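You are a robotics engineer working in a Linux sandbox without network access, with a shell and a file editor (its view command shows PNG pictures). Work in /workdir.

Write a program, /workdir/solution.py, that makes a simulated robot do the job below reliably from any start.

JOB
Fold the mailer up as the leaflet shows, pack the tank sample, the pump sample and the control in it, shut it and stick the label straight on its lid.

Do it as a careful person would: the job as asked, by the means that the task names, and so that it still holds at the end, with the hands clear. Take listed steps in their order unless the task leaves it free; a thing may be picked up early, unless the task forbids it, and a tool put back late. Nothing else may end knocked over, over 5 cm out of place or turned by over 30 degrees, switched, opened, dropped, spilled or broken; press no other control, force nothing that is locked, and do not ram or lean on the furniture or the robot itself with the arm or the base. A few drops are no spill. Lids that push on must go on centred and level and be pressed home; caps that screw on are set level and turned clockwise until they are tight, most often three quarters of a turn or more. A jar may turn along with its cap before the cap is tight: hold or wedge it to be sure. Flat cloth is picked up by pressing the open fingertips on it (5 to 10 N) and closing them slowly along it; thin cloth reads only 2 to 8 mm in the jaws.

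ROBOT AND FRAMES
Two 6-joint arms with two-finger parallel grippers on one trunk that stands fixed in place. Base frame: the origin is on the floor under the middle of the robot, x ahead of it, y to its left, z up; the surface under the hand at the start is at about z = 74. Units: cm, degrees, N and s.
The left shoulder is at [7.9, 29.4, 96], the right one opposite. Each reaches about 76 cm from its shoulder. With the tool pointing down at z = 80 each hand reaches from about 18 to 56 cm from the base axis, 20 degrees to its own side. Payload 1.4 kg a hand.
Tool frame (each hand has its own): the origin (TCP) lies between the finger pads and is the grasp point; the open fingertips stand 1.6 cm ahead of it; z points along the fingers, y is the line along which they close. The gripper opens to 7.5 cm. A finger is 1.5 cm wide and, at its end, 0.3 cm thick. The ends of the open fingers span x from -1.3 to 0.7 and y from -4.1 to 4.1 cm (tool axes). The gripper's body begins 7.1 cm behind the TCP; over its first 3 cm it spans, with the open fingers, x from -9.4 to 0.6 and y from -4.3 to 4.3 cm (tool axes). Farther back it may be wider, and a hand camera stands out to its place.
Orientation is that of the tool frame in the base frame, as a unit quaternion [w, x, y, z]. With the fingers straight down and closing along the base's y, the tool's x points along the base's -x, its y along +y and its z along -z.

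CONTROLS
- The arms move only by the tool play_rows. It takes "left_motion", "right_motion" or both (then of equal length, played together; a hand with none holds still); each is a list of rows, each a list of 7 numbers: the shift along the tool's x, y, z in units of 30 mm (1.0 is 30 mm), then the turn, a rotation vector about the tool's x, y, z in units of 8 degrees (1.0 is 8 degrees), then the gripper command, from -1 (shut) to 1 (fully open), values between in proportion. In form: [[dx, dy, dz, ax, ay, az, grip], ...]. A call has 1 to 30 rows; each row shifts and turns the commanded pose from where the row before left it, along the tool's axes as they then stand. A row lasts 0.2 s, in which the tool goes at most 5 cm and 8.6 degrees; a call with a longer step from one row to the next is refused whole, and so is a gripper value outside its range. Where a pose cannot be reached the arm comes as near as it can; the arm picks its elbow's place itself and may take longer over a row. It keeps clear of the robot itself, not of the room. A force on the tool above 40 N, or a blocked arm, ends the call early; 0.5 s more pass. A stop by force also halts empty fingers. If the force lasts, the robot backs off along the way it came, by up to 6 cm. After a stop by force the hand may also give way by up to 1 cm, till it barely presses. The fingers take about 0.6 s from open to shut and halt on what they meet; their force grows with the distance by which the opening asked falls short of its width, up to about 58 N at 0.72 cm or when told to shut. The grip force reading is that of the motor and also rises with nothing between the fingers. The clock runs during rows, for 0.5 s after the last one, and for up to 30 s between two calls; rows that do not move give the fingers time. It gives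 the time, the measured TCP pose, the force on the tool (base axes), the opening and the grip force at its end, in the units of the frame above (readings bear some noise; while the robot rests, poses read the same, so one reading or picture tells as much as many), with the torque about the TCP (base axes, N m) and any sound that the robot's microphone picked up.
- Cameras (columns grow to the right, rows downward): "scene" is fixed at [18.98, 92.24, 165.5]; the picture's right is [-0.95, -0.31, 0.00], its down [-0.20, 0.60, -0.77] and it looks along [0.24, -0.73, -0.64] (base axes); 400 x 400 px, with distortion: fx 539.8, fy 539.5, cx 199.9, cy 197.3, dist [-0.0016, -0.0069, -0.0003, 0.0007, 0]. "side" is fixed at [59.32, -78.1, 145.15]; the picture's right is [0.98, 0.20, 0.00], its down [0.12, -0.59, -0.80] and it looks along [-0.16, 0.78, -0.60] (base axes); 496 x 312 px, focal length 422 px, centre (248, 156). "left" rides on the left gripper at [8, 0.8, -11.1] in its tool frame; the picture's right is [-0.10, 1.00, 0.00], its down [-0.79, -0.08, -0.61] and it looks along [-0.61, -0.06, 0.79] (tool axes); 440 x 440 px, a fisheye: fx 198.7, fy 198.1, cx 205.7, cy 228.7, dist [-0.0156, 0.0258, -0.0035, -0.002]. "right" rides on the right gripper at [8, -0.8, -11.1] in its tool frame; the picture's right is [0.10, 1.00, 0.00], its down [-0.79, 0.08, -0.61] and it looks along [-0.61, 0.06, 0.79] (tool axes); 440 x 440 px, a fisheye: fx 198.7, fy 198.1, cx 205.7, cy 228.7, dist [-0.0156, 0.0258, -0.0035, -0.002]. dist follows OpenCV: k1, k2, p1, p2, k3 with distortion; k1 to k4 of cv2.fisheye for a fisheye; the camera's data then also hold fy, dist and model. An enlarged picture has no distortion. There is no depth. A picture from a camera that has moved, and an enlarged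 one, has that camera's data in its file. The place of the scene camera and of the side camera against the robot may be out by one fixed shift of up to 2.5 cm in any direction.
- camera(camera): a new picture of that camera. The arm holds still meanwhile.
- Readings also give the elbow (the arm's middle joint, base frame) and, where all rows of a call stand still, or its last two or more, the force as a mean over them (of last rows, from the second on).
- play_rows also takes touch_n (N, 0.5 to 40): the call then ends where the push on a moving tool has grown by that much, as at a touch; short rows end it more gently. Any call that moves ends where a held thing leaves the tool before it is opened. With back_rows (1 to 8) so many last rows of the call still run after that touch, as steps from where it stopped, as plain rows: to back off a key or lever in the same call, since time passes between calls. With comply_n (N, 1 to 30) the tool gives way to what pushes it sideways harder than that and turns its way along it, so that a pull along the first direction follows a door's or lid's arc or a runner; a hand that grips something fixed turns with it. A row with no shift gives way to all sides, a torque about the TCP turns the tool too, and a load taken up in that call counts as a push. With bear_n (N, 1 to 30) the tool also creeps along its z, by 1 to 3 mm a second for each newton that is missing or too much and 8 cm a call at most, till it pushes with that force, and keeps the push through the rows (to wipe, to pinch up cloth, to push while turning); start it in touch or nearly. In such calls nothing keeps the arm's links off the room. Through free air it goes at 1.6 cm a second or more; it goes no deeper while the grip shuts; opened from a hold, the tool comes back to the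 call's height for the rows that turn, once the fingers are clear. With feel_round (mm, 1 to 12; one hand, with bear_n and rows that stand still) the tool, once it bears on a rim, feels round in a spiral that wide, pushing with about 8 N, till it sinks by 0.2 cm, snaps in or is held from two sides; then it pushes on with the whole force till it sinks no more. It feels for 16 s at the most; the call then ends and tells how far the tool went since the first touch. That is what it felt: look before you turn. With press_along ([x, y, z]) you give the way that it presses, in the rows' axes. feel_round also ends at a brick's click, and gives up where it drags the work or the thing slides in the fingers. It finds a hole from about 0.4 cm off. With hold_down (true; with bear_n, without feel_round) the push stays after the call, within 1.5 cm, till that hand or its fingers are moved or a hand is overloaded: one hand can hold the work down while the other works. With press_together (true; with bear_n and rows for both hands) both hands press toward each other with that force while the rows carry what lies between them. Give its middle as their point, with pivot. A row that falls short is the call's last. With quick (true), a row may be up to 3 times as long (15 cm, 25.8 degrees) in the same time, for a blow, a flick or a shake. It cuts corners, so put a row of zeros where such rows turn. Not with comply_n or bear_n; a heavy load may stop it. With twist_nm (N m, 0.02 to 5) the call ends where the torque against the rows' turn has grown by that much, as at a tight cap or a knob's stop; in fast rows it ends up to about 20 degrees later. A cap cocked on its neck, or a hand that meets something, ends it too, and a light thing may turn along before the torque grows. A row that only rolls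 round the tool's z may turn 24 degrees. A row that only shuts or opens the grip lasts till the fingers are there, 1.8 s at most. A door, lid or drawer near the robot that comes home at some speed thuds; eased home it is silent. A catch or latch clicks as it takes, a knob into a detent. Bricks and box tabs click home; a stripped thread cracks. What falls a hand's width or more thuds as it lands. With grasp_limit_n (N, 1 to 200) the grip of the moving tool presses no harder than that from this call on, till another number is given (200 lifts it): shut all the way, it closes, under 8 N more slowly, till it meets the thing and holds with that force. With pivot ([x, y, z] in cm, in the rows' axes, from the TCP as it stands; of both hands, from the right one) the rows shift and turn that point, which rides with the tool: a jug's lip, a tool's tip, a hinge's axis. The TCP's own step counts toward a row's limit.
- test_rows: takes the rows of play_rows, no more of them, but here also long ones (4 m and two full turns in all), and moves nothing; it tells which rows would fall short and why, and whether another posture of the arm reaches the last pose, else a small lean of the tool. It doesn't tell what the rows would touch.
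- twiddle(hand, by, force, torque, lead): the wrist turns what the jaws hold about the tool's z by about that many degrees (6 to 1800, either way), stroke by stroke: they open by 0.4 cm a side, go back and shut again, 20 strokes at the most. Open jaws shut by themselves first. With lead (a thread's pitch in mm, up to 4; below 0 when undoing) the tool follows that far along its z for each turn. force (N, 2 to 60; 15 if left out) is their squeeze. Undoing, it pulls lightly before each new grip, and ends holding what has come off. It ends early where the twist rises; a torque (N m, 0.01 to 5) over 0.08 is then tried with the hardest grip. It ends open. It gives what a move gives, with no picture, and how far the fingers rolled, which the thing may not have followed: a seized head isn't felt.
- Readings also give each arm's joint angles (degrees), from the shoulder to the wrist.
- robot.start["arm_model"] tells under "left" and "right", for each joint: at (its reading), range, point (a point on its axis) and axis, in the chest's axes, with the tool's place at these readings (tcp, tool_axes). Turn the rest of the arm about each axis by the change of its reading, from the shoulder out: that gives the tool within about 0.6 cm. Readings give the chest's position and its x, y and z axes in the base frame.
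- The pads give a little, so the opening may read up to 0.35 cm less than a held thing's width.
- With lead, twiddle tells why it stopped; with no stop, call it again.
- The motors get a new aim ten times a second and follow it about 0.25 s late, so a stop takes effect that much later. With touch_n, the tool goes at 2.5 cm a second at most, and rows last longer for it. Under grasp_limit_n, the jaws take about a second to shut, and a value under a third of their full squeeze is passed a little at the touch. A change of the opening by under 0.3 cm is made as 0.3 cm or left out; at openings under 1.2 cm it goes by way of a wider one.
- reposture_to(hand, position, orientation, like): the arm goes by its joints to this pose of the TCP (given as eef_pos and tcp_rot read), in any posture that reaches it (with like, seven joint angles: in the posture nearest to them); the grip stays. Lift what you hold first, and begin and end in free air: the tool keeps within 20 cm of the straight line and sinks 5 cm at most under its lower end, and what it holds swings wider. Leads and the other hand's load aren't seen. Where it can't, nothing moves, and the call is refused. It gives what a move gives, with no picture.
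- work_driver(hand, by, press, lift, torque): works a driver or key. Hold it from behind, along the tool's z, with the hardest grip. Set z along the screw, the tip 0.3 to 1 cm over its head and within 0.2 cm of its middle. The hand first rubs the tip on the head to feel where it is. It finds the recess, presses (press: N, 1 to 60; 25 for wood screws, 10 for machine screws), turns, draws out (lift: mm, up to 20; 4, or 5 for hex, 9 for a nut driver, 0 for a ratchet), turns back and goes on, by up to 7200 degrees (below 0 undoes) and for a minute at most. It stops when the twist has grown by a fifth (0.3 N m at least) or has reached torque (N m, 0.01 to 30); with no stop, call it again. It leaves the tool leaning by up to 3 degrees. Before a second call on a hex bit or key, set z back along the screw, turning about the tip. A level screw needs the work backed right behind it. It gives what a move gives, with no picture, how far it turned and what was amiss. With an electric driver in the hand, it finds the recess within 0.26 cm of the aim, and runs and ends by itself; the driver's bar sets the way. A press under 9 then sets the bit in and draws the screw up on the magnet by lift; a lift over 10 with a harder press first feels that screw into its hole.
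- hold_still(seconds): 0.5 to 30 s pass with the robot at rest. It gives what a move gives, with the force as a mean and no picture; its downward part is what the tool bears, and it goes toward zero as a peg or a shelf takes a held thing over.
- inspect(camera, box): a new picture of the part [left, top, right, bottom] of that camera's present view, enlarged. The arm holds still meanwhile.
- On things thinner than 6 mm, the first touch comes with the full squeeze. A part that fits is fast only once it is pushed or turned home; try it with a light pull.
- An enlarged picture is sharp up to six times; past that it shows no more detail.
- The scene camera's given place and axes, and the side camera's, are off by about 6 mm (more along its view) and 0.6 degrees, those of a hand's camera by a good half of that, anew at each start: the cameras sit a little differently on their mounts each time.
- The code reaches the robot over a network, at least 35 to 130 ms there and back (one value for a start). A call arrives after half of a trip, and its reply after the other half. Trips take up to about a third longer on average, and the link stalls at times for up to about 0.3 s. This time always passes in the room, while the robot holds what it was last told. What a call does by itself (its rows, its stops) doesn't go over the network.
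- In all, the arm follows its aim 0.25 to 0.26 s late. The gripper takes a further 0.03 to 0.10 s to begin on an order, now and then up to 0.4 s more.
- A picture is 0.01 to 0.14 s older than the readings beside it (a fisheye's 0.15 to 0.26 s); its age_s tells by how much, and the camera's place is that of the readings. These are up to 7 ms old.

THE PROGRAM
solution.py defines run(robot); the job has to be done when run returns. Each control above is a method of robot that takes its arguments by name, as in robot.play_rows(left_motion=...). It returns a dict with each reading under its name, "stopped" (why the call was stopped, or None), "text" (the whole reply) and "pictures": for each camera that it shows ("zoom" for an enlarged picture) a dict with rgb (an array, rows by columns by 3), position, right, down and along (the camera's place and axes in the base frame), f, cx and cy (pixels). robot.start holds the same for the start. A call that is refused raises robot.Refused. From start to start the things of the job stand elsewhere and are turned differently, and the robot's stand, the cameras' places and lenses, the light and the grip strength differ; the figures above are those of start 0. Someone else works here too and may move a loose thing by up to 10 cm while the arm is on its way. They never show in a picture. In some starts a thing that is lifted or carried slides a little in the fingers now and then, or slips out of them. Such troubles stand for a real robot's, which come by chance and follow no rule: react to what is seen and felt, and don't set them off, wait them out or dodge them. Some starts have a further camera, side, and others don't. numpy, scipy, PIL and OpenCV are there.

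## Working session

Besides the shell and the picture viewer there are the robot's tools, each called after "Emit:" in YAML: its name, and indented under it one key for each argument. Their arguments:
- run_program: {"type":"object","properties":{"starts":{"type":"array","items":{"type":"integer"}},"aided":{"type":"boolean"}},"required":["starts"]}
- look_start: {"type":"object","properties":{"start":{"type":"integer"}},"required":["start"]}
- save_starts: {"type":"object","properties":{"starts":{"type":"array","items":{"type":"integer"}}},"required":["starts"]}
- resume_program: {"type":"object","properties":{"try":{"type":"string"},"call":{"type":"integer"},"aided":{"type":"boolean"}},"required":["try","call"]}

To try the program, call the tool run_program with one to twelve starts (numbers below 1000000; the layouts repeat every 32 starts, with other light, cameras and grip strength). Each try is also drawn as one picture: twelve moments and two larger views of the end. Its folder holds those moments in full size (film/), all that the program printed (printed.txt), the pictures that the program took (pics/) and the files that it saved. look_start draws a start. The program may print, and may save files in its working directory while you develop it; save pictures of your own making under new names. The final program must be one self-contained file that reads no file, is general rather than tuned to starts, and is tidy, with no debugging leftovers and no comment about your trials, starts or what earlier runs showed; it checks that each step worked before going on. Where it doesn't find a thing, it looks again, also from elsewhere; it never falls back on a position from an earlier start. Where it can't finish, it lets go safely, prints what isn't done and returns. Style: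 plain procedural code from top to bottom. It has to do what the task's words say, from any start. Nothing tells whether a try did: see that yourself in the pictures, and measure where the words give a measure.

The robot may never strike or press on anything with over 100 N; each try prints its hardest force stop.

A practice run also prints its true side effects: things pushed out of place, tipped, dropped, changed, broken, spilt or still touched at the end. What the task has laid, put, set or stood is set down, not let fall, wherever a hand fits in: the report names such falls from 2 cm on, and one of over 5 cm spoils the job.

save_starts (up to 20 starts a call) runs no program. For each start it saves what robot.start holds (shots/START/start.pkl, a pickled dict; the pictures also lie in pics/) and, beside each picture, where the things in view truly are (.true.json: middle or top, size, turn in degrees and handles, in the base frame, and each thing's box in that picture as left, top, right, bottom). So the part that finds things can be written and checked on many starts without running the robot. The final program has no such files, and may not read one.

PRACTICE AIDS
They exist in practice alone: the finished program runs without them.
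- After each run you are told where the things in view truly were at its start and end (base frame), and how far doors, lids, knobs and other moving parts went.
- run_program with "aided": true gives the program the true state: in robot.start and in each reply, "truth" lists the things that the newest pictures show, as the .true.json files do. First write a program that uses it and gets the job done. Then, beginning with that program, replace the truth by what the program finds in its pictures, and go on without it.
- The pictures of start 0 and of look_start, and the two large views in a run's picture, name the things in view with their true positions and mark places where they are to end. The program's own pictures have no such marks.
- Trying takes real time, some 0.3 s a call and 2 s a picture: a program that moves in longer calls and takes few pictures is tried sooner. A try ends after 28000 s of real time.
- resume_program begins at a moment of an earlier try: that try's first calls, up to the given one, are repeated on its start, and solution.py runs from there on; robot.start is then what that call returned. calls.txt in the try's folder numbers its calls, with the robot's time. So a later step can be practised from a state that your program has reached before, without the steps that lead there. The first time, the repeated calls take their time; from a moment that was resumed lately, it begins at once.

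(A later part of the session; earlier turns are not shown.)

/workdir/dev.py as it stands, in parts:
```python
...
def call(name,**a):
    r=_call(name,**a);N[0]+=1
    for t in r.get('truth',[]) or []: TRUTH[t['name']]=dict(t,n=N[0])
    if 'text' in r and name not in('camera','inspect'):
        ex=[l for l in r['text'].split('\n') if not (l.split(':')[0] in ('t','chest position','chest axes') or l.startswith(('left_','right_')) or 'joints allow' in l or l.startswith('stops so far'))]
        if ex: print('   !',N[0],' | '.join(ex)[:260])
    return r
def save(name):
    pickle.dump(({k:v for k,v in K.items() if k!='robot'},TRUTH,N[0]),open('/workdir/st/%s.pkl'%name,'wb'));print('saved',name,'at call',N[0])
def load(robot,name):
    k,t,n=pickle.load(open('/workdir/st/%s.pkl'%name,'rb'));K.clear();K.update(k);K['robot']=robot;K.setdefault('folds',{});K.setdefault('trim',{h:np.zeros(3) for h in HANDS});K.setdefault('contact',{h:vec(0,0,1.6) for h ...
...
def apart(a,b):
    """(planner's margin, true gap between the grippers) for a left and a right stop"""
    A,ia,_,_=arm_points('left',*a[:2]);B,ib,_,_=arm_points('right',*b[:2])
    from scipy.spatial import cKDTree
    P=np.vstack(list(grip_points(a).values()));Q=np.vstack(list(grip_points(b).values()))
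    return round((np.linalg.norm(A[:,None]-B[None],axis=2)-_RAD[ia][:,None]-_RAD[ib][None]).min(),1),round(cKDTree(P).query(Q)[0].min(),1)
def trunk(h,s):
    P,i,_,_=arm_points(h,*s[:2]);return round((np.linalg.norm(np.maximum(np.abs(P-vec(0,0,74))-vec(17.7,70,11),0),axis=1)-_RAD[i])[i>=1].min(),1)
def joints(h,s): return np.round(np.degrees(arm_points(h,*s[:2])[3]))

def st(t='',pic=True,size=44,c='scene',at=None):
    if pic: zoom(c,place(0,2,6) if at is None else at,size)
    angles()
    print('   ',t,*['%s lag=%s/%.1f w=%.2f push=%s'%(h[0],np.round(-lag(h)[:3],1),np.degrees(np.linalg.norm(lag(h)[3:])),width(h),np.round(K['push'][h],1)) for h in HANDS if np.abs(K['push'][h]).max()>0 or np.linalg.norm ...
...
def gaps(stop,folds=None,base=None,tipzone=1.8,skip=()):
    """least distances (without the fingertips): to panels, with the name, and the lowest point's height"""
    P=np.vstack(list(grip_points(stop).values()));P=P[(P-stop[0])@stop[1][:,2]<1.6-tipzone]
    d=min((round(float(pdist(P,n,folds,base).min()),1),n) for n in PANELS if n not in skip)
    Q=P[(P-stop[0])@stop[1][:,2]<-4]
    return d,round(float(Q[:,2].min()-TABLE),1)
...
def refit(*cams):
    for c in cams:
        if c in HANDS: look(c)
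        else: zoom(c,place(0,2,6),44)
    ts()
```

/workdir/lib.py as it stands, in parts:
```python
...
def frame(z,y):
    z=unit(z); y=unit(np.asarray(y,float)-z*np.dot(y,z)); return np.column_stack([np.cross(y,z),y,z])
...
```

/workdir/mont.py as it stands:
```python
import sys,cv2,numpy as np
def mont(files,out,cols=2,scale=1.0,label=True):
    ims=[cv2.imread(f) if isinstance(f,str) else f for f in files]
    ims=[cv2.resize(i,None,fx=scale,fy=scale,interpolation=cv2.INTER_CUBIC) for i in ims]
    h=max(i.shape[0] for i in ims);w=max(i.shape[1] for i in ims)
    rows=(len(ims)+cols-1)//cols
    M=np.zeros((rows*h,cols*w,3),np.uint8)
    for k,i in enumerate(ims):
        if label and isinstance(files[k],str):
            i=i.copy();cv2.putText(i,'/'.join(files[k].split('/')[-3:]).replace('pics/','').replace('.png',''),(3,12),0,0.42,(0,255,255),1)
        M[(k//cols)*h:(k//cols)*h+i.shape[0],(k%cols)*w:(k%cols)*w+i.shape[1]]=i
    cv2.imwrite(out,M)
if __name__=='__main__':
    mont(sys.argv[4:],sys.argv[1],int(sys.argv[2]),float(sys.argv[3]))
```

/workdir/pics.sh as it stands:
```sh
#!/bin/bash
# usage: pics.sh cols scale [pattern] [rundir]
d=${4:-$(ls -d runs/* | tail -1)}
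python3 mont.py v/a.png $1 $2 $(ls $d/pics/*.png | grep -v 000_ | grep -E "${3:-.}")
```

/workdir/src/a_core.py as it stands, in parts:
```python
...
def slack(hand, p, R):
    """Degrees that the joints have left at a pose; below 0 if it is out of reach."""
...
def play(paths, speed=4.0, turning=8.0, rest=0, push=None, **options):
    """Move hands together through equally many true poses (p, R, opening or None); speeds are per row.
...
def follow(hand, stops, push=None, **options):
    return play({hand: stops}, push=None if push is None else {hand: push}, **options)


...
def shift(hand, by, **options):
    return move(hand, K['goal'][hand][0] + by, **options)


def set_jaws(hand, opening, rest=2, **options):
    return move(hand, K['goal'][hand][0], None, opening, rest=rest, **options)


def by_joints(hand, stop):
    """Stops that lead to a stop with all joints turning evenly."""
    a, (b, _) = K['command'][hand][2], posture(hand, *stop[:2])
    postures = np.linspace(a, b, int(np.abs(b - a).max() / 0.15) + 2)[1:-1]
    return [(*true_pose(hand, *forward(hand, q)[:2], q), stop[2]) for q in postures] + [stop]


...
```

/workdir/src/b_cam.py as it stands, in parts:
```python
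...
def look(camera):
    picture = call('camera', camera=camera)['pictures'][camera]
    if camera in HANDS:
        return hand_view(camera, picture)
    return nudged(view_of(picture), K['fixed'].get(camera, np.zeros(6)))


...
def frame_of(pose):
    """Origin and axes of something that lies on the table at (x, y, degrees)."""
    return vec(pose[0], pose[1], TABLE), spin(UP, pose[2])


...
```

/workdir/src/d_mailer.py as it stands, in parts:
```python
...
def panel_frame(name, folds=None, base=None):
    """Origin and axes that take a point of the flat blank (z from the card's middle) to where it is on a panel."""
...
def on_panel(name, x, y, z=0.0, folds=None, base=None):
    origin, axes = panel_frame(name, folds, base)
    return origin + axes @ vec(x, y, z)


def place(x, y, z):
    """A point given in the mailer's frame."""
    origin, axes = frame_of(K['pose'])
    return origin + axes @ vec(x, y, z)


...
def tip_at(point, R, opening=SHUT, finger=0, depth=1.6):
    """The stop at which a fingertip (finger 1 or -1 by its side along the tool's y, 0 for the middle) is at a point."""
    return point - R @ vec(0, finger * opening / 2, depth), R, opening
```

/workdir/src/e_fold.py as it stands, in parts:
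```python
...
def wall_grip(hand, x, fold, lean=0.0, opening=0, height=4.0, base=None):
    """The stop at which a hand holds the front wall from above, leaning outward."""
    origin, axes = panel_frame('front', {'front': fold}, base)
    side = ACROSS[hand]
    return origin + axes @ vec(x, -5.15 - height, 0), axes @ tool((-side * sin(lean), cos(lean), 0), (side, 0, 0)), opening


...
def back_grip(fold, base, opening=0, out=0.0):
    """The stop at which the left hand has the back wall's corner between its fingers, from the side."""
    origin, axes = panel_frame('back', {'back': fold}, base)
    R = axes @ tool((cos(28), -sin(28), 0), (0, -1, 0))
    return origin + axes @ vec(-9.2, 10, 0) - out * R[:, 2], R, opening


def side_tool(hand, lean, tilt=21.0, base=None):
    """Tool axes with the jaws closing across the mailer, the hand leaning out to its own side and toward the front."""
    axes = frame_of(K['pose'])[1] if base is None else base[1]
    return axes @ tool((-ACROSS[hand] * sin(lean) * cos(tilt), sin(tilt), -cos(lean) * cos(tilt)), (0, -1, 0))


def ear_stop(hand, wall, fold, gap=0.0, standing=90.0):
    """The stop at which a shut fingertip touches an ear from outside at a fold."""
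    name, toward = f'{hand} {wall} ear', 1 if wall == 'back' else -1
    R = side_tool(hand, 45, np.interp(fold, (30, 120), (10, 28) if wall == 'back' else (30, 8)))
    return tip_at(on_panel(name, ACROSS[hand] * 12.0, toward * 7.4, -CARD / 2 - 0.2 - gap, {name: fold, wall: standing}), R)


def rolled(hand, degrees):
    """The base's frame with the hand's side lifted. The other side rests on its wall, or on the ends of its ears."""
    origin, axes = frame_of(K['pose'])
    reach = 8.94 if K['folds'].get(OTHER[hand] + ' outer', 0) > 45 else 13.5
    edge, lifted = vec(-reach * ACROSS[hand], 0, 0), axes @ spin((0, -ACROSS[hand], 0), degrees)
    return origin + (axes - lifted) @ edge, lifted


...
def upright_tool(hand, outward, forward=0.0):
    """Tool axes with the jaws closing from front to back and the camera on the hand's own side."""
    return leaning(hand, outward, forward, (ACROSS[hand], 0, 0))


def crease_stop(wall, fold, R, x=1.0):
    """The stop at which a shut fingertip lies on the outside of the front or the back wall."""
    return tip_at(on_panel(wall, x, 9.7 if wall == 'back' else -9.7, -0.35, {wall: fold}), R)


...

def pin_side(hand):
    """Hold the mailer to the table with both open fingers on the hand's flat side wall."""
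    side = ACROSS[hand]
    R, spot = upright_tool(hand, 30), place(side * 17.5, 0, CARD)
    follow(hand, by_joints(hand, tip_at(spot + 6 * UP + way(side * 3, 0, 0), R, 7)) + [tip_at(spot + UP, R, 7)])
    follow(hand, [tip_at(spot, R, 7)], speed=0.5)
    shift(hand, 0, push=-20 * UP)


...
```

Emit:
resume_program:
  try: "063_start29"
  call: 75
  aided: true

```text
start 29: the program ran to its end; ended at 161 s after 38 calls; force stops 0; side effects: lab box right inner is still touched; lab box flap is still touched; picture: runs/064_start29/film.png
truly, at the start (base frame, cm): mailer middle [39.6, -6.9, 74.1], turned -90.0 degrees; tank sample middle [58.1, 24.5, 75.7], turned -67.0 degrees; mailer inside top [40.0, -6.9, 74.3], turned -90.0 degrees; pump sample middle [47.1, 17.0, 75.7], turned -46.0 degrees; control middle [58.3, 9.7, 75.7], turned 124.0 degrees; label middle [48.1, -35.8, 81.5], turned -74.0 degrees; mailer right outer wall middle [39.6, -18.6, 74.1], turned to -0.0 degrees (shut 90.0, open 0.0); mailer right front ear middle [31.7, -17.6, 74.1], turned to -0.0 degrees (shut 90.0, open 0.0); mailer right wall top middle [39.6, -21.9, 74.1], turned to -0.0 degrees (shut 90.0, open 0.0); red lead middle [38.4, 56.0, 74.2]; mailer right inner wall middle [39.6, -25.0, 74.1], turned to -0.0 degrees (shut 90.0, open 0.0); white lead middle [38.4, 44.0, 74.2]; mailer front wall middle [31.6, -6.9, 74.1], turned to 0.0 degrees (shut 90.0, open 0.0); mailer right back ear middle [47.5, -17.6, 74.1], turned to 0.0 degrees (shut 90.0, open 0.0); mailer back wall middle [47.7, -6.9, 74.1], turned to -0.0 degrees (shut 90.0, open 0.0); red plug middle [50.4, 53.8, 74.6], turned -90.0 degrees
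truly, at the end (base frame, cm): mailer middle [27.4, 5.6, 74.2], turned -143.0 degrees; tank sample middle [58.1, 24.5, 75.7], turned -67.0 degrees; mailer inside top [27.6, 5.3, 74.3], turned -143.0 degrees; pump sample middle [48.2, 17.9, 75.7], turned -57.0 degrees; control middle [55.6, 16.6, 75.7], turned 64.0 degrees; label middle [48.1, -35.8, 81.5], turned -74.0 degrees; mailer left inner wall middle [42.0, 16.4, 74.2], turned to 0.1 degrees (shut 90.0, open 0.0); mailer right lid wing middle [24.0, -6.4, 84.7], turned to 1.2 degrees (shut 90.0, open 0.0); mailer right back ear middle [22.2, -5.5, 76.8], turned to -1.3 degrees (shut 90.0, open 0.0); mailer left back ear middle [39.5, 7.3, 76.9], turned to -1.2 degrees (shut 90.0, open 0.0); mailer left outer wall middle [36.8, 12.6, 74.2], turned to -0.5 degrees (shut 90.0, open 0.0); mailer lid middle [31.9, -0.6, 84.7], turned to 1.3 degrees (shut 90.0, open 0.0); mailer back wall middle [30.9, 0.9, 77.0], turned to 76.0 degrees (shut 90.0, open 0.0); mailer left lid wing middle [39.8, 5.2, 84.7], turned to -1.4 degrees (shut 90.0, open 0.0); mailer tuck flap middle [32.9, -1.9, 92.0], turned to -0.2 degrees (shut 90.0, open 0.0); mailer left front ear middle [32.0, 17.4, 76.4], turned to 0.0 degrees (shut 90.0, open 0.0)
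truly, parts that move: mailer right outer wall turns from 90 (shut) to 0 (open) degrees: -0 at the start, -0 to 2.7 on the way, 0.2 at the end; mailer right front ear turns from 90 (shut) to 0 (open) degrees: -0 at the start, -0.8 to 0.2 on the way, -0.8 at the end; mailer right wall top turns from 90 (shut) to 0 (open) degrees: -0 at the start, -0.1 to 11.7 on the way, 0.8 at the end; mailer right inner wall turns from 90 (shut) to 0 (open) degrees: -0 at the start, -0 to 9.2 on the way, 1.3 at the end; mailer front wall turns from 90 (shut) to 0 (open) degrees: 0 at the start, 0 to 106.8 on the way, 53.8 at the end; mailer right back ear turns from 90 (shut) to 0 (open) degrees: 0 at the start, -1.6 to 1.4 on the way, -1.3 at the end; mailer back wall turns from 90 (shut) to 0 (open) degrees: -0 at the start, -1 to 136 on the way, 76 at the end; mailer left front ear turns from 90 (shut) to 0 (open) degrees: 0 at the start, 0 to 0 on the way, 0 at the end
 of reach, approached as far as the arm can: row 8 (row 8: the arm would meet the robot's body; short by 1.4 cm and 6.0 degrees)
   ! 98 right hand out of reach, approached as far as the arm can: row 2 (row 2: the arm would meet the robot's body; short by 3.2 cm and 0.0 degrees)
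   ! 99 right hand out of reach, approached as far as the arm can: row 1 (row 1: the arm would meet the robot's body; short by 3.5 cm and 6.0 degrees)
   T#100 [27.4, 5.6, 74.2] -143.0 0 ~Rinner=1 ~front=54 Rbackear=-1 back=76 Lbackear=-1 lid=1 Rlidwing=1 Llidwing=-1
saved backup at call 100
   ! 101 right hand out of reach, approached as far as the arm can: row 1 (row 1: the arm would meet the robot's body; short by 0.8 cm and 1.0 degrees)
   ! 102 right hand out of reach, approached as far as the arm can: row 1 (row 1: the arm would meet the robot's body; short by 1.0 cm and 1.0 degrees)
   ! 103 right hand out of reach, approached as far as the arm can: row 1 (row 1: the arm would meet the robot's body; short by 1.0 cm and 1.0 degrees)
   ! 104 right hand out of reach, approached as far as the arm can: row 1 (row 1: the arm would meet the robot's body; short by 0.5 cm and 1.0 degrees)
#105 press r tip=[8.76 13.34 5.85] lag=[0 0 0]/0.0 F=[-1 1 0] w=0.00/37N
   T#105 [27.4, 5.6, 74.2] -143.0 0 ~Rinner=1 ~front=54 Rbackear=-1 back=76 Lbackear=-1 lid=1 Rlidwing=1 Llidwing=-1
   ! 106 right hand out of reach, approached as far as the arm can: row 1 (row 1: the arm would meet the robot's body; short by 0.5 cm and 1.0 degrees)
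#107 press r tip=[8.76 13.33 5.85] lag=[0 0 0]/0.0 F=[-1 1 0] w=0.00/38N
   T#107 [27.4, 5.6, 74.2] -143.0 0 ~Rinner=1 ~front=54 Rbackear=-1 back=76 Lbackear=-1 lid=1 Rlidwing=1 Llidwing=-1
   ! 108 right hand out of reach, approached as far as the arm can: row 1 (row 1: the arm would meet the robot's body; short by 0.6 cm and 1.0 degrees)
#109 press r tip=[8.76 13.33 5.85] lag=[0 0 0]/0.0 F=[-1 1 0] w=0.00/37N
   T#109 [27.4, 5.6, 74.2] -143.0 0 ~Rinner=1 ~front=54 Rbackear=-1 back=76 Lbackear=-1 lid=1 Rlidwing=1 Llidwing=-1
   ! 110 right hand out of reach, approached as far as the arm can: row 1 (row 1: the arm would meet the robot's body; short by 1.1 cm and 1.0 degrees)
   ! 111 right hand out of reach, approached as far as the arm can: row 1 (row 1: the arm would meet the robot's body; short by 1.6 cm and 1.0 degrees)
   T#113 [27.4, 5.6, 74.2] -143.0 0 ~Rinner=1 ~front=54 Rbackear=-1 back=76 Lbackear=-1 lid=1 Rlidwing=1 Llidwing=-1
saved walls at call 113
```

```bash
cd /workdir; head -16 runs/064_start29/printed.txt; ./pics.sh 3 0.8 '(10[0-9]|11[0-9])_'
```

```text
   T#80 [37.2, -1.7, 74.2] -98.0 0 ~Rwalltop=1 ~Rinner=1 ~front=55 Rbackear=-1 back=98 Lbackear=-1 lid=2 Rlidwing=1 Llidwing=1
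(np.float64(7.0), np.float64(5.5))
#84 press r tip=[7.46 -0.63 0.39] lag=[1.85 -2.14 -2.62]/7.2 F=[0 4 1] w=0.00/37N
#84 press l tip=[-6.83 -1.34 0.54] lag=[-1.25 -2.82 -2.46]/7.3 F=[-2 2 6] w=0.00/37N
   T#84 [29.9, -0.9, 74.2] -140.0 0 ~Rwalltop=1 ~Rinner=1 front=54 Rbackear=-1 back=86 Lbackear=-1 lid=1 Rlidwing=1 Llidwing=-5
#86 press r tip=[7.37 -0.84 0.1] lag=[1.76 -1.94 -2.31]/7.6 F=[3 5 17] w=0.00/37N
#86 press l tip=[-6.81 -1.45 0.33] lag=[-1.24 -2.52 -2.08]/7.6 F=[-3 2 19] w=0.00/36N
   T#86 [29.9, -0.9, 74.2] -140.0 0 ~Rwalltop=1 ~Rinner=1 front=54 Rbackear=-1 back=86 Lbackear=-1 lid=1 Rlidwing=1 Llidwing=-4
#88 press r tip=[7.55 -1.04 -0.27] lag=[1.94 -1.86 -2.11]/8.4 F=[6 3 28] w=0.00/38N
#88 press l tip=[-6.98 -1.69 -0.03] lag=[-1.39 -2.47 -1.87]/8.5 F=[-4 -1 28] w=0.00/36N
   T#88 [29.9, -0.9, 74.2] -140.0 1 ~Rwalltop=1 ~Rinner=1 front=54 Rbackear=-1 back=85 Lbackear=-1 lid=1 Rlidwing=1 Llidwing=-4
   T#92 [29.7, 0.0, 74.1] -147.0 0 ~Rwalltop=1 ~Rinner=1 ~front=54 Rbackear=-1 back=82 Lbackear=-1 lid=1 Rlidwing=1 Llidwing=-2
   ! 93 left hand out of reach, approached as far as the arm can: row 8 (row 8: joint 6 at its end (1 is at the shoulder); short by 0.4 cm and 7.0 degrees)
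   ! 94 left hand out of reach, approached as far as the arm can: row 2 (row 2: joint 6 at its end (1 is at the shoulder); short by 0.5 cm and 2.0 degrees)
saved pinned at call 95
   ! 96 right hand out of reach, approached as far as the arm can: row 8 (row 8: the arm would meet the robot's body; short by 1.4 cm and 6.0 degrees)
```

View /workdir/runs/064_start29/film.png

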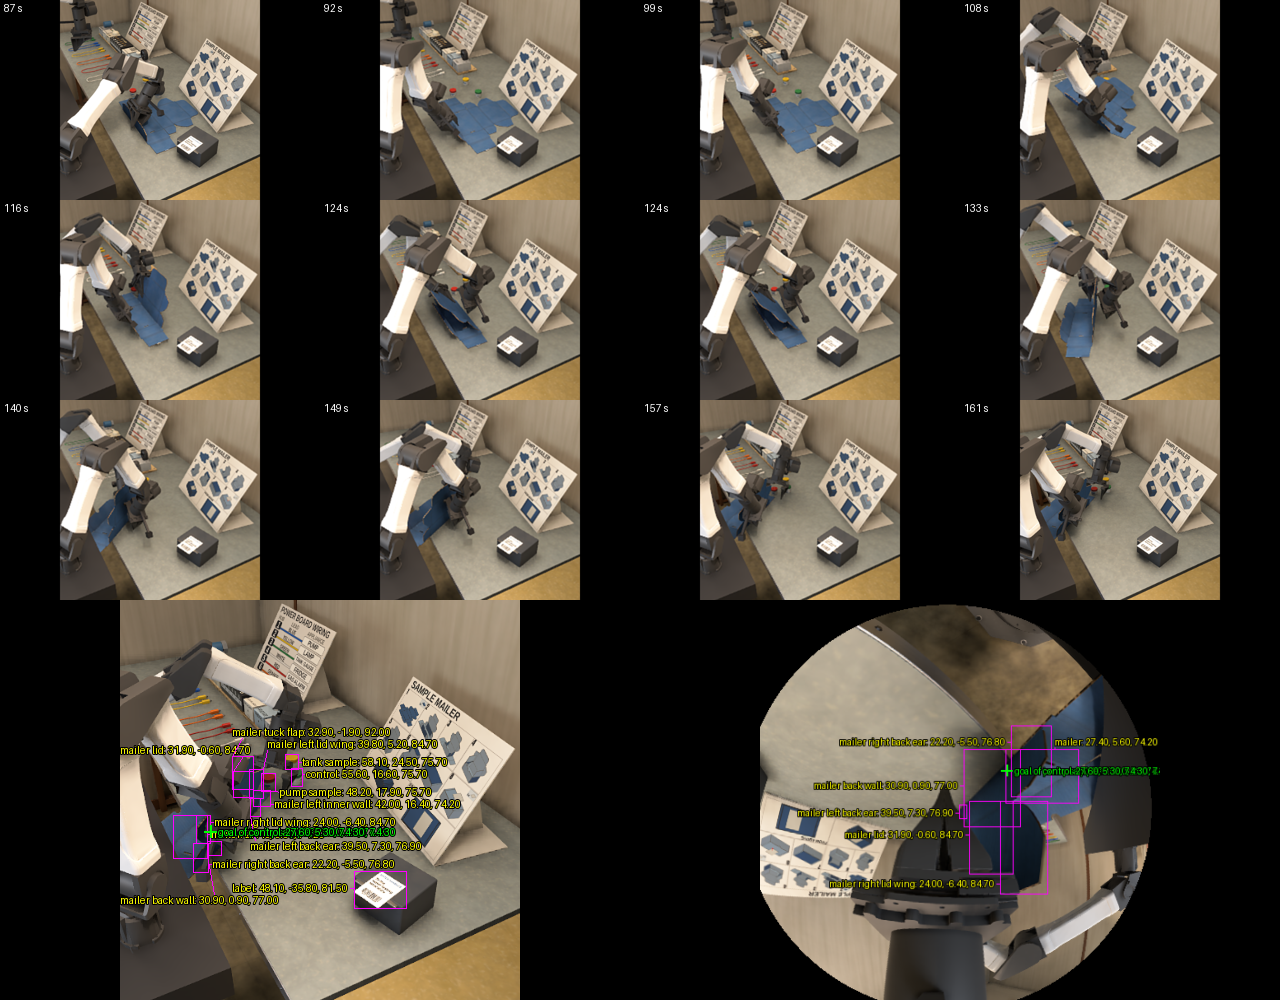

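```bash
cd /workdir; cat > solution.py <<'E'
import sys; sys.path.insert(0,'/workdir')
from dev import *
def run(robot):
    load(robot,'over');h,o='right','left';base=frame_of(vec(41,-2,-90))
    def test(tag):
        follow(o,[back_grip(f,base) for f in(120,100)],push=0,turning=6)
        follow(o,[back_grip(92,base,6.5)],rest=3);print(tag);refit('left')
        b=K['folds']['back'];follow(o,[back_grip(b,base,4),back_grip(b,base,0)],rest=2)
        follow(o,[back_grip(f,base) for f in(110,130,138)],push=5*way(0,-0.5,-1),turning=6,rest=1);refit('left')
    test('first')
    call('hold_still',seconds=30);call('hold_still',seconds=30)
    test('after 60 s')
    for _ in range(4): follow(o,[back_grip(f,base) for f in(110,80,110,138)],turning=8)
    test('after cycles')
E

```

```text
(no output)
```

Emit:
resume_program:
  try: "063_start29"
  call: 75
  aided: true

```text
start 29: the program ran to its end; ended at 225 s after 24 calls; force stops 0; side effects: lab box left dust is still touched; lab box left back ear is still touched; picture: runs/065_start29/film.png
truly, at the start (base frame, cm): mailer middle [39.6, -6.9, 74.1], turned -90.0 degrees; tank sample middle [58.1, 24.5, 75.7], turned -67.0 degrees; mailer inside top [40.0, -6.9, 74.3], turned -90.0 degrees; pump sample middle [47.1, 17.0, 75.7], turned -46.0 degrees; control middle [58.3, 9.7, 75.7], turned 124.0 degrees; label middle [48.1, -35.8, 81.5], turned -74.0 degrees; mailer right outer wall middle [39.6, -18.6, 74.1], turned to -0.0 degrees (shut 90.0, open 0.0); mailer right front ear middle [31.7, -17.6, 74.1], turned to -0.0 degrees (shut 90.0, open 0.0); mailer right wall top middle [39.6, -21.9, 74.1], turned to -0.0 degrees (shut 90.0, open 0.0); red lead middle [38.4, 56.0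, 74.2]; mailer right inner wall middle [39.6, -25.0, 74.1], turned to -0.0 degrees (shut 90.0, open 0.0); white lead middle [38.4, 44.0, 74.2]; mailer front wall middle [31.6, -6.9, 74.1], turned to 0.0 degrees (shut 90.0, open 0.0); mailer right back ear middle [47.5, -17.6, 74.1], turned to 0.0 degrees (shut 90.0, open 0.0); mailer back wall middle [47.7, -6.9, 74.1], turned to -0.0 degrees (shut 90.0, open 0.0); red plug middle [50.4, 53.8, 74.6], turned -90.0 degrees
truly, at the end (base frame, cm): mailer middle [41.7, -3.2, 74.4], turned -90.0 degrees; tank sample middle [58.1, 24.5, 75.7], turned -67.0 degrees; mailer inside top [42.1, -3.2, 74.5], turned -90.0 degrees; pump sample middle [48.6, 17.9, 75.7], turned -55.0 degrees; control middle [55.6, 16.6, 75.7], turned 64.0 degrees; label middle [48.1, -35.8, 81.5], turned -74.0 degrees; mailer left back ear middle [44.9, 7.5, 76.1], turned to -1.2 degrees (shut 90.0, open 0.0); mailer left outer wall middle [41.8, 8.5, 74.2], turned to 0.8 degrees (shut 90.0, open 0.0); mailer left wall top middle [41.8, 11.8, 74.2], turned to 0.7 degrees (shut 90.0, open 0.0); mailer left lid wing middle [39.0, 6.8, 81.6], turned to 0.3 degrees (shut 90.0, open 0.0); mailer left inner wall middle [41.8, 14.9, 74.2], turned to 0.1 degrees (shut 90.0, open 0.0); mailer left front ear middle [34.8, 7.6, 76.2], turned to 0.5 degrees (shut 90.0, open 0.0); mailer back wall middle [44.7, -3.2, 76.4], turned to 136.5 degrees (shut 90.0, open 0.0); mailer lid middle [38.9, -3.1, 81.7], turned to 0.3 degrees (shut 90.0, open 0.0); mailer right lid wing middle [38.8, -12.9, 81.9], turned to 1.1 degrees (shut 90.0, open 0.0); mailer right front ear middle [34.6, -13.9, 76.6], turned to -0.8 degrees (shut 90.0, open 0.0)
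truly, parts that move: mailer right outer wall turns from 90 (shut) to 0 (open) degrees: -0 at the start, -0 to -0 on the way, -0 at the end; mailer right front ear turns from 90 (shut) to 0 (open) degrees: -0 at the start, -0.8 to -0 on the way, -0.8 at the end; mailer right wall top turns from 90 (shut) to 0 (open) degrees: -0 at the start, -0 to -0 on the way, -0 at the end; mailer right inner wall turns from 90 (shut) to 0 (open) degrees: -0 at the start, -0 to 1.2 on the way, 1.1 at the end; mailer front wall turns from 90 (shut) to 0 (open) degrees: 0 at the start, 0 to 0 on the way, 0 at the end; mailer right back ear turns from 90 (shut) to 0 (open) degrees: 0 at the start, 0 to 0 on the way, 0 at the end; mailer back wall turns from 90 (shut) to 0 (open) degrees: -0 at the start, -0 to 137 on the way, 136.5 at the end; mailer left back ear turns from 90 (shut) to 0 (open) degrees: -0.1 at the start, -4.1 to 0.3 on the way, -1.2 at the end
first
   T#78 [40.7, -3.1, 74.1] -87.0 0 ~Rwalltop=12 Rinner=1 ~front=55 ~Rbackear=1 back=70 ~Rlidwing=1
   T#81 [41.4, -3.4, 74.6] -90.0 3 ~Rwalltop=12 ~Rinner=1 ~front=55 ~Rbackear=1 back=137 Louter=3 Lbackear=-4 Rlidwing=1 Llidwing=-1
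after 60 s
   T#86 [41.9, -3.0, 74.1] -89.0 0 ~Rwalltop=12 Rinner=1 ~front=55 ~Rbackear=1 back=80 Lbackear=-1 ~Rlidwing=1
   T#89 [41.7, -3.0, 74.6] -89.0 3 ~Rwalltop=12 ~Rinner=1 ~front=55 ~Rbackear=1 back=137 Louter=3 Lbackear=-4 Rlidwing=1
after cycles
   T#96 [41.7, -3.2, 74.1] -91.0 0 ~Rwalltop=12 Rinner=1 ~front=55 ~Rbackear=1 back=80 ~Rlidwing=1
   T#99 [41.7, -3.2, 74.4] -90.0 1 ~Rwalltop=12 ~Rinner=1 ~front=55 ~Rbackear=1 back=136 Lbackear=-1 Rlidwing=1
```

```bash
cd /workdir; cat > solution.py <<'E'
import sys; sys.path.insert(0,'/workdir')
from dev import *
def run(robot):
    load(robot,'over');h,o='right','left';base=frame_of(vec(41,-2,-90))
    def test(tag):
        follow(o,[back_grip(f,base) for f in(120,100,92)],push=0,turning=4)
        for w in (1.5,3,4.5,6.5): set_jaws(o,w,rest=0)
        print(tag,K['last']['t'],time.time()-t0);refit('left');print(K['folds']['back'])
        call('hold_still',seconds=10);refit('left');print(K['folds']['back'])
        b=K['folds']['back'];follow(o,[back_grip(b,base,4),back_grip(b,base,0)],rest=2)
        follow(o,[back_grip(f,base) for f in(110,130,138)],push=5*way(0,-0.5,-1),turning=6,rest=1);refit('left')
    t0=time.time()
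    test('first')
    call('hold_still',seconds=15);test('after 15 s')
    for _ in range(5): call('hold_still',seconds=30)
    test('after 150 s')
E

```

```text
(no output)
```

Emit:
resume_program:
  try: "063_start29"
  call: 75
  aided: true

```text
start 29: the program ran to its end; ended at 361 s after 39 calls; force stops 0; side effects: lab box back is still touched; lab box left dust is still touched; lab box left back ear is still touched; picture: runs/066_start29/film.png
truly, at the start (base frame, cm): mailer middle [39.6, -6.9, 74.1], turned -90.0 degrees; tank sample middle [58.1, 24.5, 75.7], turned -67.0 degrees; mailer inside top [40.0, -6.9, 74.3], turned -90.0 degrees; pump sample middle [47.1, 17.0, 75.7], turned -46.0 degrees; control middle [58.3, 9.7, 75.7], turned 124.0 degrees; label middle [48.1, -35.8, 81.5], turned -74.0 degrees; mailer right outer wall middle [39.6, -18.6, 74.1], turned to -0.0 degrees (shut 90.0, open 0.0); mailer right front ear middle [31.7, -17.6, 74.1], turned to -0.0 degrees (shut 90.0, open 0.0); mailer right wall top middle [39.6, -21.9, 74.1], turned to -0.0 degrees (shut 90.0, open 0.0); red lead middle [38.4, 56.0, 74.2]; mailer right inner wall middle [39.6, -25.0, 74.1], turned to -0.0 degrees (shut 90.0, open 0.0); white lead middle [38.4, 44.0, 74.2]; mailer front wall middle [31.6, -6.9, 74.1], turned to 0.0 degrees (shut 90.0, open 0.0); mailer right back ear middle [47.5, -17.6, 74.1], turned to 0.0 degrees (shut 90.0, open 0.0); mailer back wall middle [47.7, -6.9, 74.1], turned to -0.0 degrees (shut 90.0, open 0.0); red plug middle [50.4, 53.8, 74.6], turned -90.0 degrees
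truly, at the end (base frame, cm): mailer middle [41.6, -2.9, 74.6], turned -89.0 degrees; tank sample middle [58.1, 24.5, 75.7], turned -67.0 degrees; mailer inside top [42.0, -2.9, 74.7], turned -89.0 degrees; pump sample middle [48.6, 18.2, 75.7], turned -60.0 degrees; control middle [55.6, 16.6, 75.7], turned 64.0 degrees; label middle [48.1, -35.8, 81.5], turned -74.0 degrees; mailer left back ear middle [44.7, 7.9, 76.1], turned to -3.3 degrees (shut 90.0, open 0.0); mailer left outer wall middle [41.5, 8.8, 74.2], turned to 2.5 degrees (shut 90.0, open 0.0); mailer left lid wing middle [38.8, 7.2, 81.5], turned to -0.4 degrees (shut 90.0, open 0.0); mailer left wall top middle [41.4, 12.0, 74.1], turned to 0.9 degrees (shut 90.0, open 0.0); mailer left front ear middle [34.5, 7.8, 76.2], turned to 0.4 degrees (shut 90.0, open 0.0); mailer left inner wall middle [41.4, 15.2, 74.2], turned to 0.0 degrees (shut 90.0, open 0.0); mailer back wall middle [44.6, -2.8, 76.6], turned to 136.8 degrees (shut 90.0, open 0.0); mailer lid middle [38.9, -2.6, 82.0], turned to -0.1 degrees (shut 90.0, open 0.0); mailer right lid wing middle [39.0, -12.4, 82.4], turned to 1.0 degrees (shut 90.0, open 0.0); mailer right front ear middle [34.8, -13.7, 77.2], turned to -0.7 degrees (shut 90.0, open 0.0)
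truly, parts that move: mailer right outer wall turns from 90 (shut) to 0 (open) degrees: -0 at the start, -0 to -0 on the way, -0 at the end; mailer right front ear turns from 90 (shut) to 0 (open) degrees: -0 at the start, -0.8 to -0 on the way, -0.7 at the end; mailer right wall top turns from 90 (shut) to 0 (open) degrees: -0 at the start, -0 to 1.1 on the way, 1.1 at the end; mailer right inner wall turns from 90 (shut) to 0 (open) degrees: -0 at the start, -0 to 1.2 on the way, 0.9 at the end; mailer front wall turns from 90 (shut) to 0 (open) degrees: 0 at the start, 0 to 0 on the way, 0 at the end; mailer right back ear turns from 90 (shut) to 0 (open) degrees: 0 at the start, 0 to 0 on the way, 0 at the end; mailer back wall turns from 90 (shut) to 0 (open) degrees: -0 at the start, -0 to 137.1 on the way, 136.8 at the end; mailer left back ear turns from 90 (shut) to 0 (open) degrees: -0.1 at the start, -3.8 to -0.1 on the way, -3.3 at the end
first 128.2 15.48360538482666
   T#81 [40.6, -3.1, 74.1] -85.0 0 ~Rwalltop=12 Rinner=1 ~front=55 ~Rbackear=1 back=69 ~Rlidwing=1
68.8
   T#83 [40.6, -3.1, 74.1] -85.0 0 ~Rwalltop=12 Rinner=1 ~front=55 ~Rbackear=1 back=69 ~Rlidwing=1
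68.6
   T#86 [41.3, -3.6, 74.6] -91.0 3 ~Rwalltop=1 ~Rinner=1 ~front=55 ~Rbackear=1 back=137 Louter=3 Lbackear=-4 Lwalltop=1 Rlidwing=1 Llidwing=-1
after 15 s 168.4 81.54487323760986
   T#93 [42.1, -3.0, 74.1] -89.0 0 ~Rwalltop=1 Rinner=1 ~front=55 ~Rbackear=1 back=80 Lwalltop=1 ~Rlidwing=1
79.8
   T#95 [42.1, -3.0, 74.1] -89.0 0 ~Rwalltop=1 Rinner=1 ~front=55 ~Rbackear=1 back=80 Lwalltop=1 ~Rlidwing=1
79.8
   T#98 [41.8, -3.0, 74.6] -89.0 3 ~Rwalltop=1 ~Rinner=1 ~front=55 ~Rbackear=1 back=137 Louter=3 Lbackear=-4 Lwalltop=1 Rlidwing=1
after 150 s 344.6 396.9620988368988
   T#109 [41.6, -3.0, 74.1] -89.0 0 ~Rwalltop=1 ~front=55 ~Rbackear=1 back=80 ~Rlidwing=1
79.9
   T#111 [41.6, -3.0, 74.1] -89.0 0 ~Rwalltop=1 ~front=55 ~Rbackear=1 back=80 ~Rlidwing=1
79.9
   T#114 [41.6, -2.9, 74.6] -89.0 3 ~Rwalltop=1 ~front=55 ~Rbackear=1 back=137 Louter=2 Lbackear=-3 Rlidwing=1
```

```bash
cd /workdir; cat > t.py <<'E'
from dev import *
load(None,'over')
K['pose']=vec(42.5,0,-90);K['folds']={'front':87,'back':87};base=frame_of(K['pose'])
for h in HANDS:
  o=OTHER[h];hold=wall_grip(o,5*ACROSS[o],87,28,0,3.6)
  for f in(-35,0,30,60,90,120,145,165):
    out=[]
    for b in(87,78,70,60):
        s=ear_stop(h,'back',f,0,b);out.append(gaps(s,{'back':b,h+' back ear':f},skip=(h+' back ear',))[0])
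    s=ear_stop(h,'back',f,0,75);t=ear_stop(h,'front',f,0,87)
    print(h[0],f,out,round(slack(h,*s[:2])),apart(*([s,hold] if h=='left' else [hold,s]))[0],'| front',gaps(t,{h+' front ear':f},skip=(h+' front ear',))[0],round(slack(h,*t[:2])),trunk(h,t),apart(*([t,hold] if h=='left' else [hold,t]))[0])
E
python3 t.py
```

```text
l -35 [(1.4, 'left wing'), (1.6, 'left wing'), (1.8, 'left wing'), (2.0, 'left wing')] 38 19.5 | front (4.0, 'left outer') 11 4.2 14.6
l 0 [(2.5, 'left wing'), (2.7, 'left wing'), (2.8, 'left outer'), (2.6, 'left outer')] 37 18.9 | front (3.1, 'left outer') 15 6.1 15.3
l 30 [(2.4, 'left wing'), (2.6, 'left wing'), (2.8, 'left wing'), (3.1, 'left wing')] 38 17.7 | front (2.8, 'left outer') 20 8.0 15.0
l 60 [(1.9, 'left wing'), (2.2, 'left wing'), (2.6, 'left wing'), (3.5, 'left wing')] 41 15.9 | front (3.0, 'left outer') 31 10.5 14.0
l 90 [(0.9, 'left wing'), (1.5, 'left wing'), (2.6, 'left wing'), (3.8, 'left wing')] 45 14.0 | front (1.1, 'left wing') 42 12.4 12.5
l 120 [(0.2, 'left wing'), (1.4, 'left wing'), (2.8, 'back'), (3.1, 'back')] 40 12.6 | front (0.0, 'left wing') 40 13.5 10.8
l 145 [(0.0, 'left wing'), (0.2, 'left wing'), (1.6, 'left wing'), (2.1, 'back')] 44 12.2 | front (0.4, 'left wing') 41 12.6 9.4
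l 165 [(0.0, 'back'), (0.0, 'left wing'), (0.4, 'left wing'), (1.0, 'back')] 47 12.2 | front (0.0, 'front') 41 11.5 8.6
r -35 [(1.4, 'right wing'), (1.6, 'right wing'), (1.8, 'right wing'), (2.0, 'right wing')] 38 19.4 | front (4.0, 'right outer') 6 3.3 14.8
r 0 [(2.5, 'right wing'), (2.7, 'right wing'), (2.8, 'right outer'), (2.6, 'right outer')] 38 18.8 | front (3.1, 'right outer') 10 5.3 15.4
r 30 [(2.4, 'right wing'), (2.6, 'right wing'), (2.8, 'right wing'), (3.1, 'right wing')] 38 17.5 | front (2.8, 'right outer') 15 7.1 15.0
r 60 [(1.9, 'right wing'), (2.2, 'right wing'), (2.6, 'right wing'), (3.5, 'right wing')] 41 15.6 | front (3.0, 'right outer') 26 9.6 14.2
r 90 [(0.9, 'right wing'), (1.5, 'right wing'), (2.6, 'right wing'), (3.8, 'right wing')] 40 13.7 | front (1.1, 'right wing') 36 11.5 13.0
r 120 [(0.2, 'right wing'), (1.4, 'right wing'), (2.8, 'back'), (3.1, 'back')] 35 12.2 | front (0.0, 'right wing') 40 12.5 11.3
r 145 [(0.0, 'right wing'), (0.2, 'right wing'), (1.6, 'right wing'), (2.1, 'back')] 38 11.4 | front (0.4, 'right wing') 41 11.6 9.9
r 165 [(0.0, 'back'), (0.0, 'right wing'), (0.4, 'right wing'), (1.0, 'back')] 41 11.1 | front (0.0, 'front') 41 10.5 9.2
```

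```bash
cd /workdir; python3 - <<'E'
s=open('src/e_fold.py').read()
a=s.index('def ear_stop(');b=s.index('def rolled(')
s=s[:a]+s[b:]
a=s.index('def crease_stop(');b=s.index('def pin_side(')
s=s[:a]+'''def crease_stop(wall, fold, R, x=2.0):
    """The stop at which a shut fingertip lies on the outside of the front or the back wall."""
    return tip_at(on_panel(wall, x, 9.8 if wall == 'back' else -9.8, -0.35, {wall: fold}), R)


def bear_on(hand, wall, R, fold, force, slant, rest=2):
    inward = way(0, 1 if wall == 'front' else -1, 0)
    return follow(hand, [crease_stop(wall, fold, R)], speed=0.6, push=force * (sin(slant) * inward - cos(slant) * UP), rest=rest)


'''+s[b:]
s+='''

def press_walls():
    """Press the back and the front wall right down on the base, so that they stand when they have sprung back."""
    R = upright_tool('right', 25, -5)
    p = crease_stop('back', 136, R)[0]
    assert follow('right', by_joints('right', (p + way(18, 0, 14), R, SHUT)) + [(p + way(3, 0, 12), R, SHUT), (p + 2 * UP, R, SHUT)])
    bear_on('right', 'back', R, 139, 8, 24, 0)
    base = frame_of(K['pose'])
    play({'right': [crease_stop('back', 147, R)], 'left': [back_grip(142, base, 1.2)]}, speed=0.4, rest=1,
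         push={'right': 16 * way(0, -sin(20), -cos(20)), 'left': 0})
    follow('left', [back_grip(142, base, 1.2, 8)], speed=2);refit('right')
    pin_side('left')
    bear_on('right', 'back', R, 156, 23, 18);refit('right')
    bear_on('right', 'back', R, 148, 12, 20)
    bear_on('right', 'back', R, 156, 23, 18, 20);refit('right')
    follow('right', [crease_stop('back', 145, R)], speed=1, push=way(0, -2, -3))
    follow('right', [crease_stop('back', fold, upright_tool('right', 25, np.interp(fold, (105, 130), (-18, -5)))) for fold in (135, 120, 105, 90)], speed=1.5, push=0)
    follow('right', [(K['goal']['right'][0] + way(*by), K['goal']['right'][1], SHUT) for by in ((0, 3, 2), (18, 3, 5))])

    def front(fold):
        return crease_stop('front', fold, upright_tool('right', 25, np.interp(fold, (50, 90), (28, 10))))

    start = K['folds']['front'] - 12
    p, R, _ = front(start)
    assert follow('right', [(place(20, 0, 12), R, SHUT), (p + way(8, -3, 6), R, SHUT), (p + way(0, -2, 1), R, SHUT)]);refit('right')
    for a, b in ((start, 75), (85, 110), (120, 135)):
        follow('right', [front(fold) for fold in np.linspace(a, b, 5)], speed=1, push=4 * way(0, sin(b), cos(b)))
    R = front(140)[1]
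    bear_on('right', 'front', R, 143, 10, 32, 0)
    bear_on('right', 'front', R, 152, 19, 25, 22);refit('right')
    follow('right', [front(140)], speed=1, push=way(0, 2, -3))
    follow('right', [front(fold) for fold in np.linspace(130, 80, 5)] + [tip_at(place(2, -7.5, 10), R)], speed=1.5, push=0)


# Points on the lower part of the shut fingers, in the tool frame.
SHUT_FINGERS = np.array([(x, y * side, 1.6 - up) for up in np.arange(0, 4.1, 0.25) for side in (1, -1)
                         for x, y in ((0.65, 0.2 + 0.186 * up + 0.24 * max(up - 2.85, 0)), (-0.55 - 0.86 * up, 0.2 + 0.07 * up))])


def touching(name, x, y, R, folds):
    """The stop at which the shut fingers, with their tip over a point of a panel, just touch the panel's outside."""
    origin, axes = panel_frame(name, folds)
    p = tip_at(origin + axes @ vec(x, y, 0), R)[0]
    points = (p + SHUT_FINGERS @ R.T - origin) @ axes
    outline = np.float32(PANELS[name][3])
    depth = max(z for u, v, z in points if cv2.pointPolygonTest(outline, (u, v), False) >= 0)
    return p - (depth + CARD / 2) * axes[:, 2], R, SHUT


def fold_ear(hand, wall, most=156):
    """Sweep an ear round with the shut fingers till it lies near its wall, and hold it there a moment."""
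    name, side = f'{hand} {wall} ear', ACROSS[hand]

    def stop(fold, standing):
        if wall == 'front':
            return touching(name, side * 11.7, -8.2, upright_tool(hand, 25, 5), {name: fold})
        return touching(name, side * 11.9, 7.4, side_tool(hand, 45, np.interp(fold, (30, 120), (6, 28))), {name: fold, wall: standing})

    start, standing = K['folds'].get(name, 0) - 25, K['folds']['back']
    p, R, _ = stop(start, standing)
    assert follow(hand, by_joints(hand, (p - 6 * R[:, 2] + 2 * UP, R, SHUT)) + [(p - 4 * R[:, 2], R, SHUT), (p, R, SHUT)], speed=3)
    for a, b in ((start, 70), (70, 125), (125, most)):
        stops = [stop(fold, np.interp(fold, (40, 150), (standing, 63))) for fold in np.linspace(a, b, 6)[1:]]
        assert follow(hand, stops, speed=1, rest=20 * (b == most), push=(1 + b / 100) * panel_frame(name, {name: b})[1][:, 2])
    look(hand);st('ear',False)
    p, R, _ = stop(62, 75)
    follow(hand, [stop(fold, np.interp(fold, (80, 150), (75, 63))) for fold in (135, 115, 95, 78, 62)], speed=1, push=0)
    follow(hand, [(p - 6 * R[:, 2], R, SHUT)])


def stand_back_wall(hand):
    """Nudge the back wall upright from behind."""
    def stop(fold):
        return touching('back', ACROSS[hand] * 7, 9.5, side_tool(hand, 35, min(fold - 92, -3)), {'back': fold})

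    p, R, _ = stop(66)
    assert follow(hand, [(p + way(ACROSS[hand] * 10, -3, 4), R, SHUT), (p + way(ACROSS[hand] * 9, 0.5, 2), R, SHUT), (p + way(0, 0.5, 0), R, SHUT)])
    follow(hand, [stop(fold) for fold in (75, 85, 96)], speed=0.8, rest=2, push=way(0, -1, 0));look(hand);st('stood',False)
    follow(hand, [stop(85), stop(72)], speed=0.5, push=0)
    shift(hand, way(ACROSS[hand] * 10, 0, 3))
'''
open('src/e_fold.py','w').write(s)
E
cat > t.py <<'E'
from dev import *
load(None,'over')
K['pose']=vec(42,0,-90);K['folds']={'front':87,'back':87};base=frame_of(K['pose'])
for h in HANDS:
  o=OTHER[h];hold=wall_grip(o,5*ACROSS[o],87,28,0,3.6);side=ACROSS[h]
  for f in(-55,0,60,90,120,156):
    nm=h+' front ear';t=touching(nm, side * 11.7, -8.2, upright_tool(h, 25, 5), {nm: f})
    print(h[0],f,(t[0]+1.6*t[1][:,2]-place(0,0,0))@base[1],gaps(t,{nm:f},skip=(nm,))[0],round(slack(h,*t[:2])),trunk(h,t),apart(*([t,hold] if h=='left' else [hold,t])))
  for f in(66,75,85,96):
    t=touching('back', side * 7, 9.5, side_tool(h, 35, min(f - 92, -3)), {'back': f})
    print(h[0],'stand',f,(t[0]+1.6*t[1][:,2]-place(0,0,0))@base[1],gaps(t,{'back':f,h+' outer':55},skip=('back',))[0],round(slack(h,*t[:2])))
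E
python3 t.py
cat > solution.py <<'E'
import sys; sys.path.insert(0,'/workdir')
from dev import *
def run(robot):
    load(robot,'over')
    press_walls();refit('right');save('walls')
    fold_ear('right','back');refit('right');save('ear1')
E

```

```text
l -55 [-9.09 -8.81 3.01] (2.9, 'front') 36 11.6 (np.float64(5.6), np.float64(4.3))
l 0 [-11.7 -5.86 3.17] (1.7, 'front') 41 14.5 (np.float64(8.0), np.float64(6.9))
l 60 [-11.03 -3.07 3.31] (1.9, 'front') 49 17.2 (np.float64(7.6), np.float64(6.2))
l 90 [-9.58 -2.09 3.36] (2.5, 'front') 53 18.2 (np.float64(6.4), np.float64(4.8))
l 120 [-7.78 -2 3.37] (2.3, 'front') 55 18.3 (np.float64(4.7), np.float64(3.0))
l 156 [-5.84 -3.34 3.3] (0.7, 'front') 54 17.0 (np.float64(2.4), np.float64(1.1))
l stand 66 [-7 7.67 3.79] (0.0, 'left wing') -6
l stand 75 [-7 7.07 4.14] (0.1, 'left wing') -6
l stand 85 [-7 6.33 4.41] (0.1, 'left wing') 23
l stand 96 [-7 5.5 4.56] (0.3, 'left wing') 36
r -55 [9.09 -8.81 3.01] (2.9, 'front') 32 10.7 (np.float64(6.3), np.float64(4.3))
r 0 [11.7 -5.86 3.17] (1.7, 'front') 36 13.7 (np.float64(8.3), np.float64(6.9))
r 60 [11.03 -3.07 3.31] (1.9, 'front') 43 16.4 (np.float64(7.6), np.float64(6.2))
r 90 [9.58 -2.09 3.36] (2.5, 'front') 47 17.3 (np.float64(6.2), np.float64(4.8))
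r 120 [7.78 -2 3.37] (2.3, 'front') 50 17.4 (np.float64(4.4), np.float64(3.0))
r 156 [5.84 -3.34 3.3] (0.7, 'front') 49 16.1 (np.float64(2.3), np.float64(1.1))
r stand 66 [7 7.67 3.79] (0.0, 'right wing') -6
r stand 75 [7 7.07 4.14] (0.1, 'right wing') -6
r stand 85 [7 6.33 4.41] (0.1, 'lid') 36
r stand 96 [7 5.5 4.56] (0.3, 'right wing') 45
```

```bash
cd /workdir; sed -i "s/side_tool(hand, 35, min(fold - 92, -3))/side_tool(hand, 45, np.clip(fold - 92, -12, -3))/; s/upright_tool(hand, 25, 5), {name: fold}/upright_tool(hand, 31, 5), {name: fold}/" src/e_fold.py
cat > t.py <<'E'
from dev import *
load(None,'over')
K['pose']=vec(42,0,-90);K['folds']={'front':87,'back':87};base=frame_of(K['pose'])
for h in HANDS:
  side=ACROSS[h]
  for f in(66,75,85,96):
    t=touching('back', side * 7, 9.5, side_tool(h, 45, np.clip(f - 92, -12,-3)), {'back': f})
    print(h[0],'stand',f,(t[0]+1.6*t[1][:,2]-place(0,0,0))@base[1],gaps(t,{'back':f,h+' outer':55},skip=('back',))[0],round(slack(h,*t[:2])),joints(h,t))
E
python3 t.py
```

```text
l stand 66 [-7 7.91 3.68] (0.0, 'left wing') -6 [12 91 8 85 44 3]
l stand 75 [-7 7.09 4.13] (0.0, 'left wing') -6 [12 91 8 86 44 3]
l stand 85 [-7 6.34 4.41] (0.1, 'left wing') 29 [12 70 50 59 44 8]
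l stand 96 [-7 5.5 4.56] (0.3, 'left back ear') 35 [12 61 66 45 45 12]
r stand 66 [7 7.91 3.68] (0.0, 'right wing') 19 [13 79 33 68 44 6]
r stand 75 [7 7.09 4.13] (0.0, 'right wing') 24 [13 74 42 64 44 6]
r stand 85 [7 6.34 4.41] (0.1, 'right wing') 34 [13 63 63 47 44 11]
r stand 96 [7 5.5 4.56] (0.3, 'right back ear') 35 [13 56 76 35 45 15]
```

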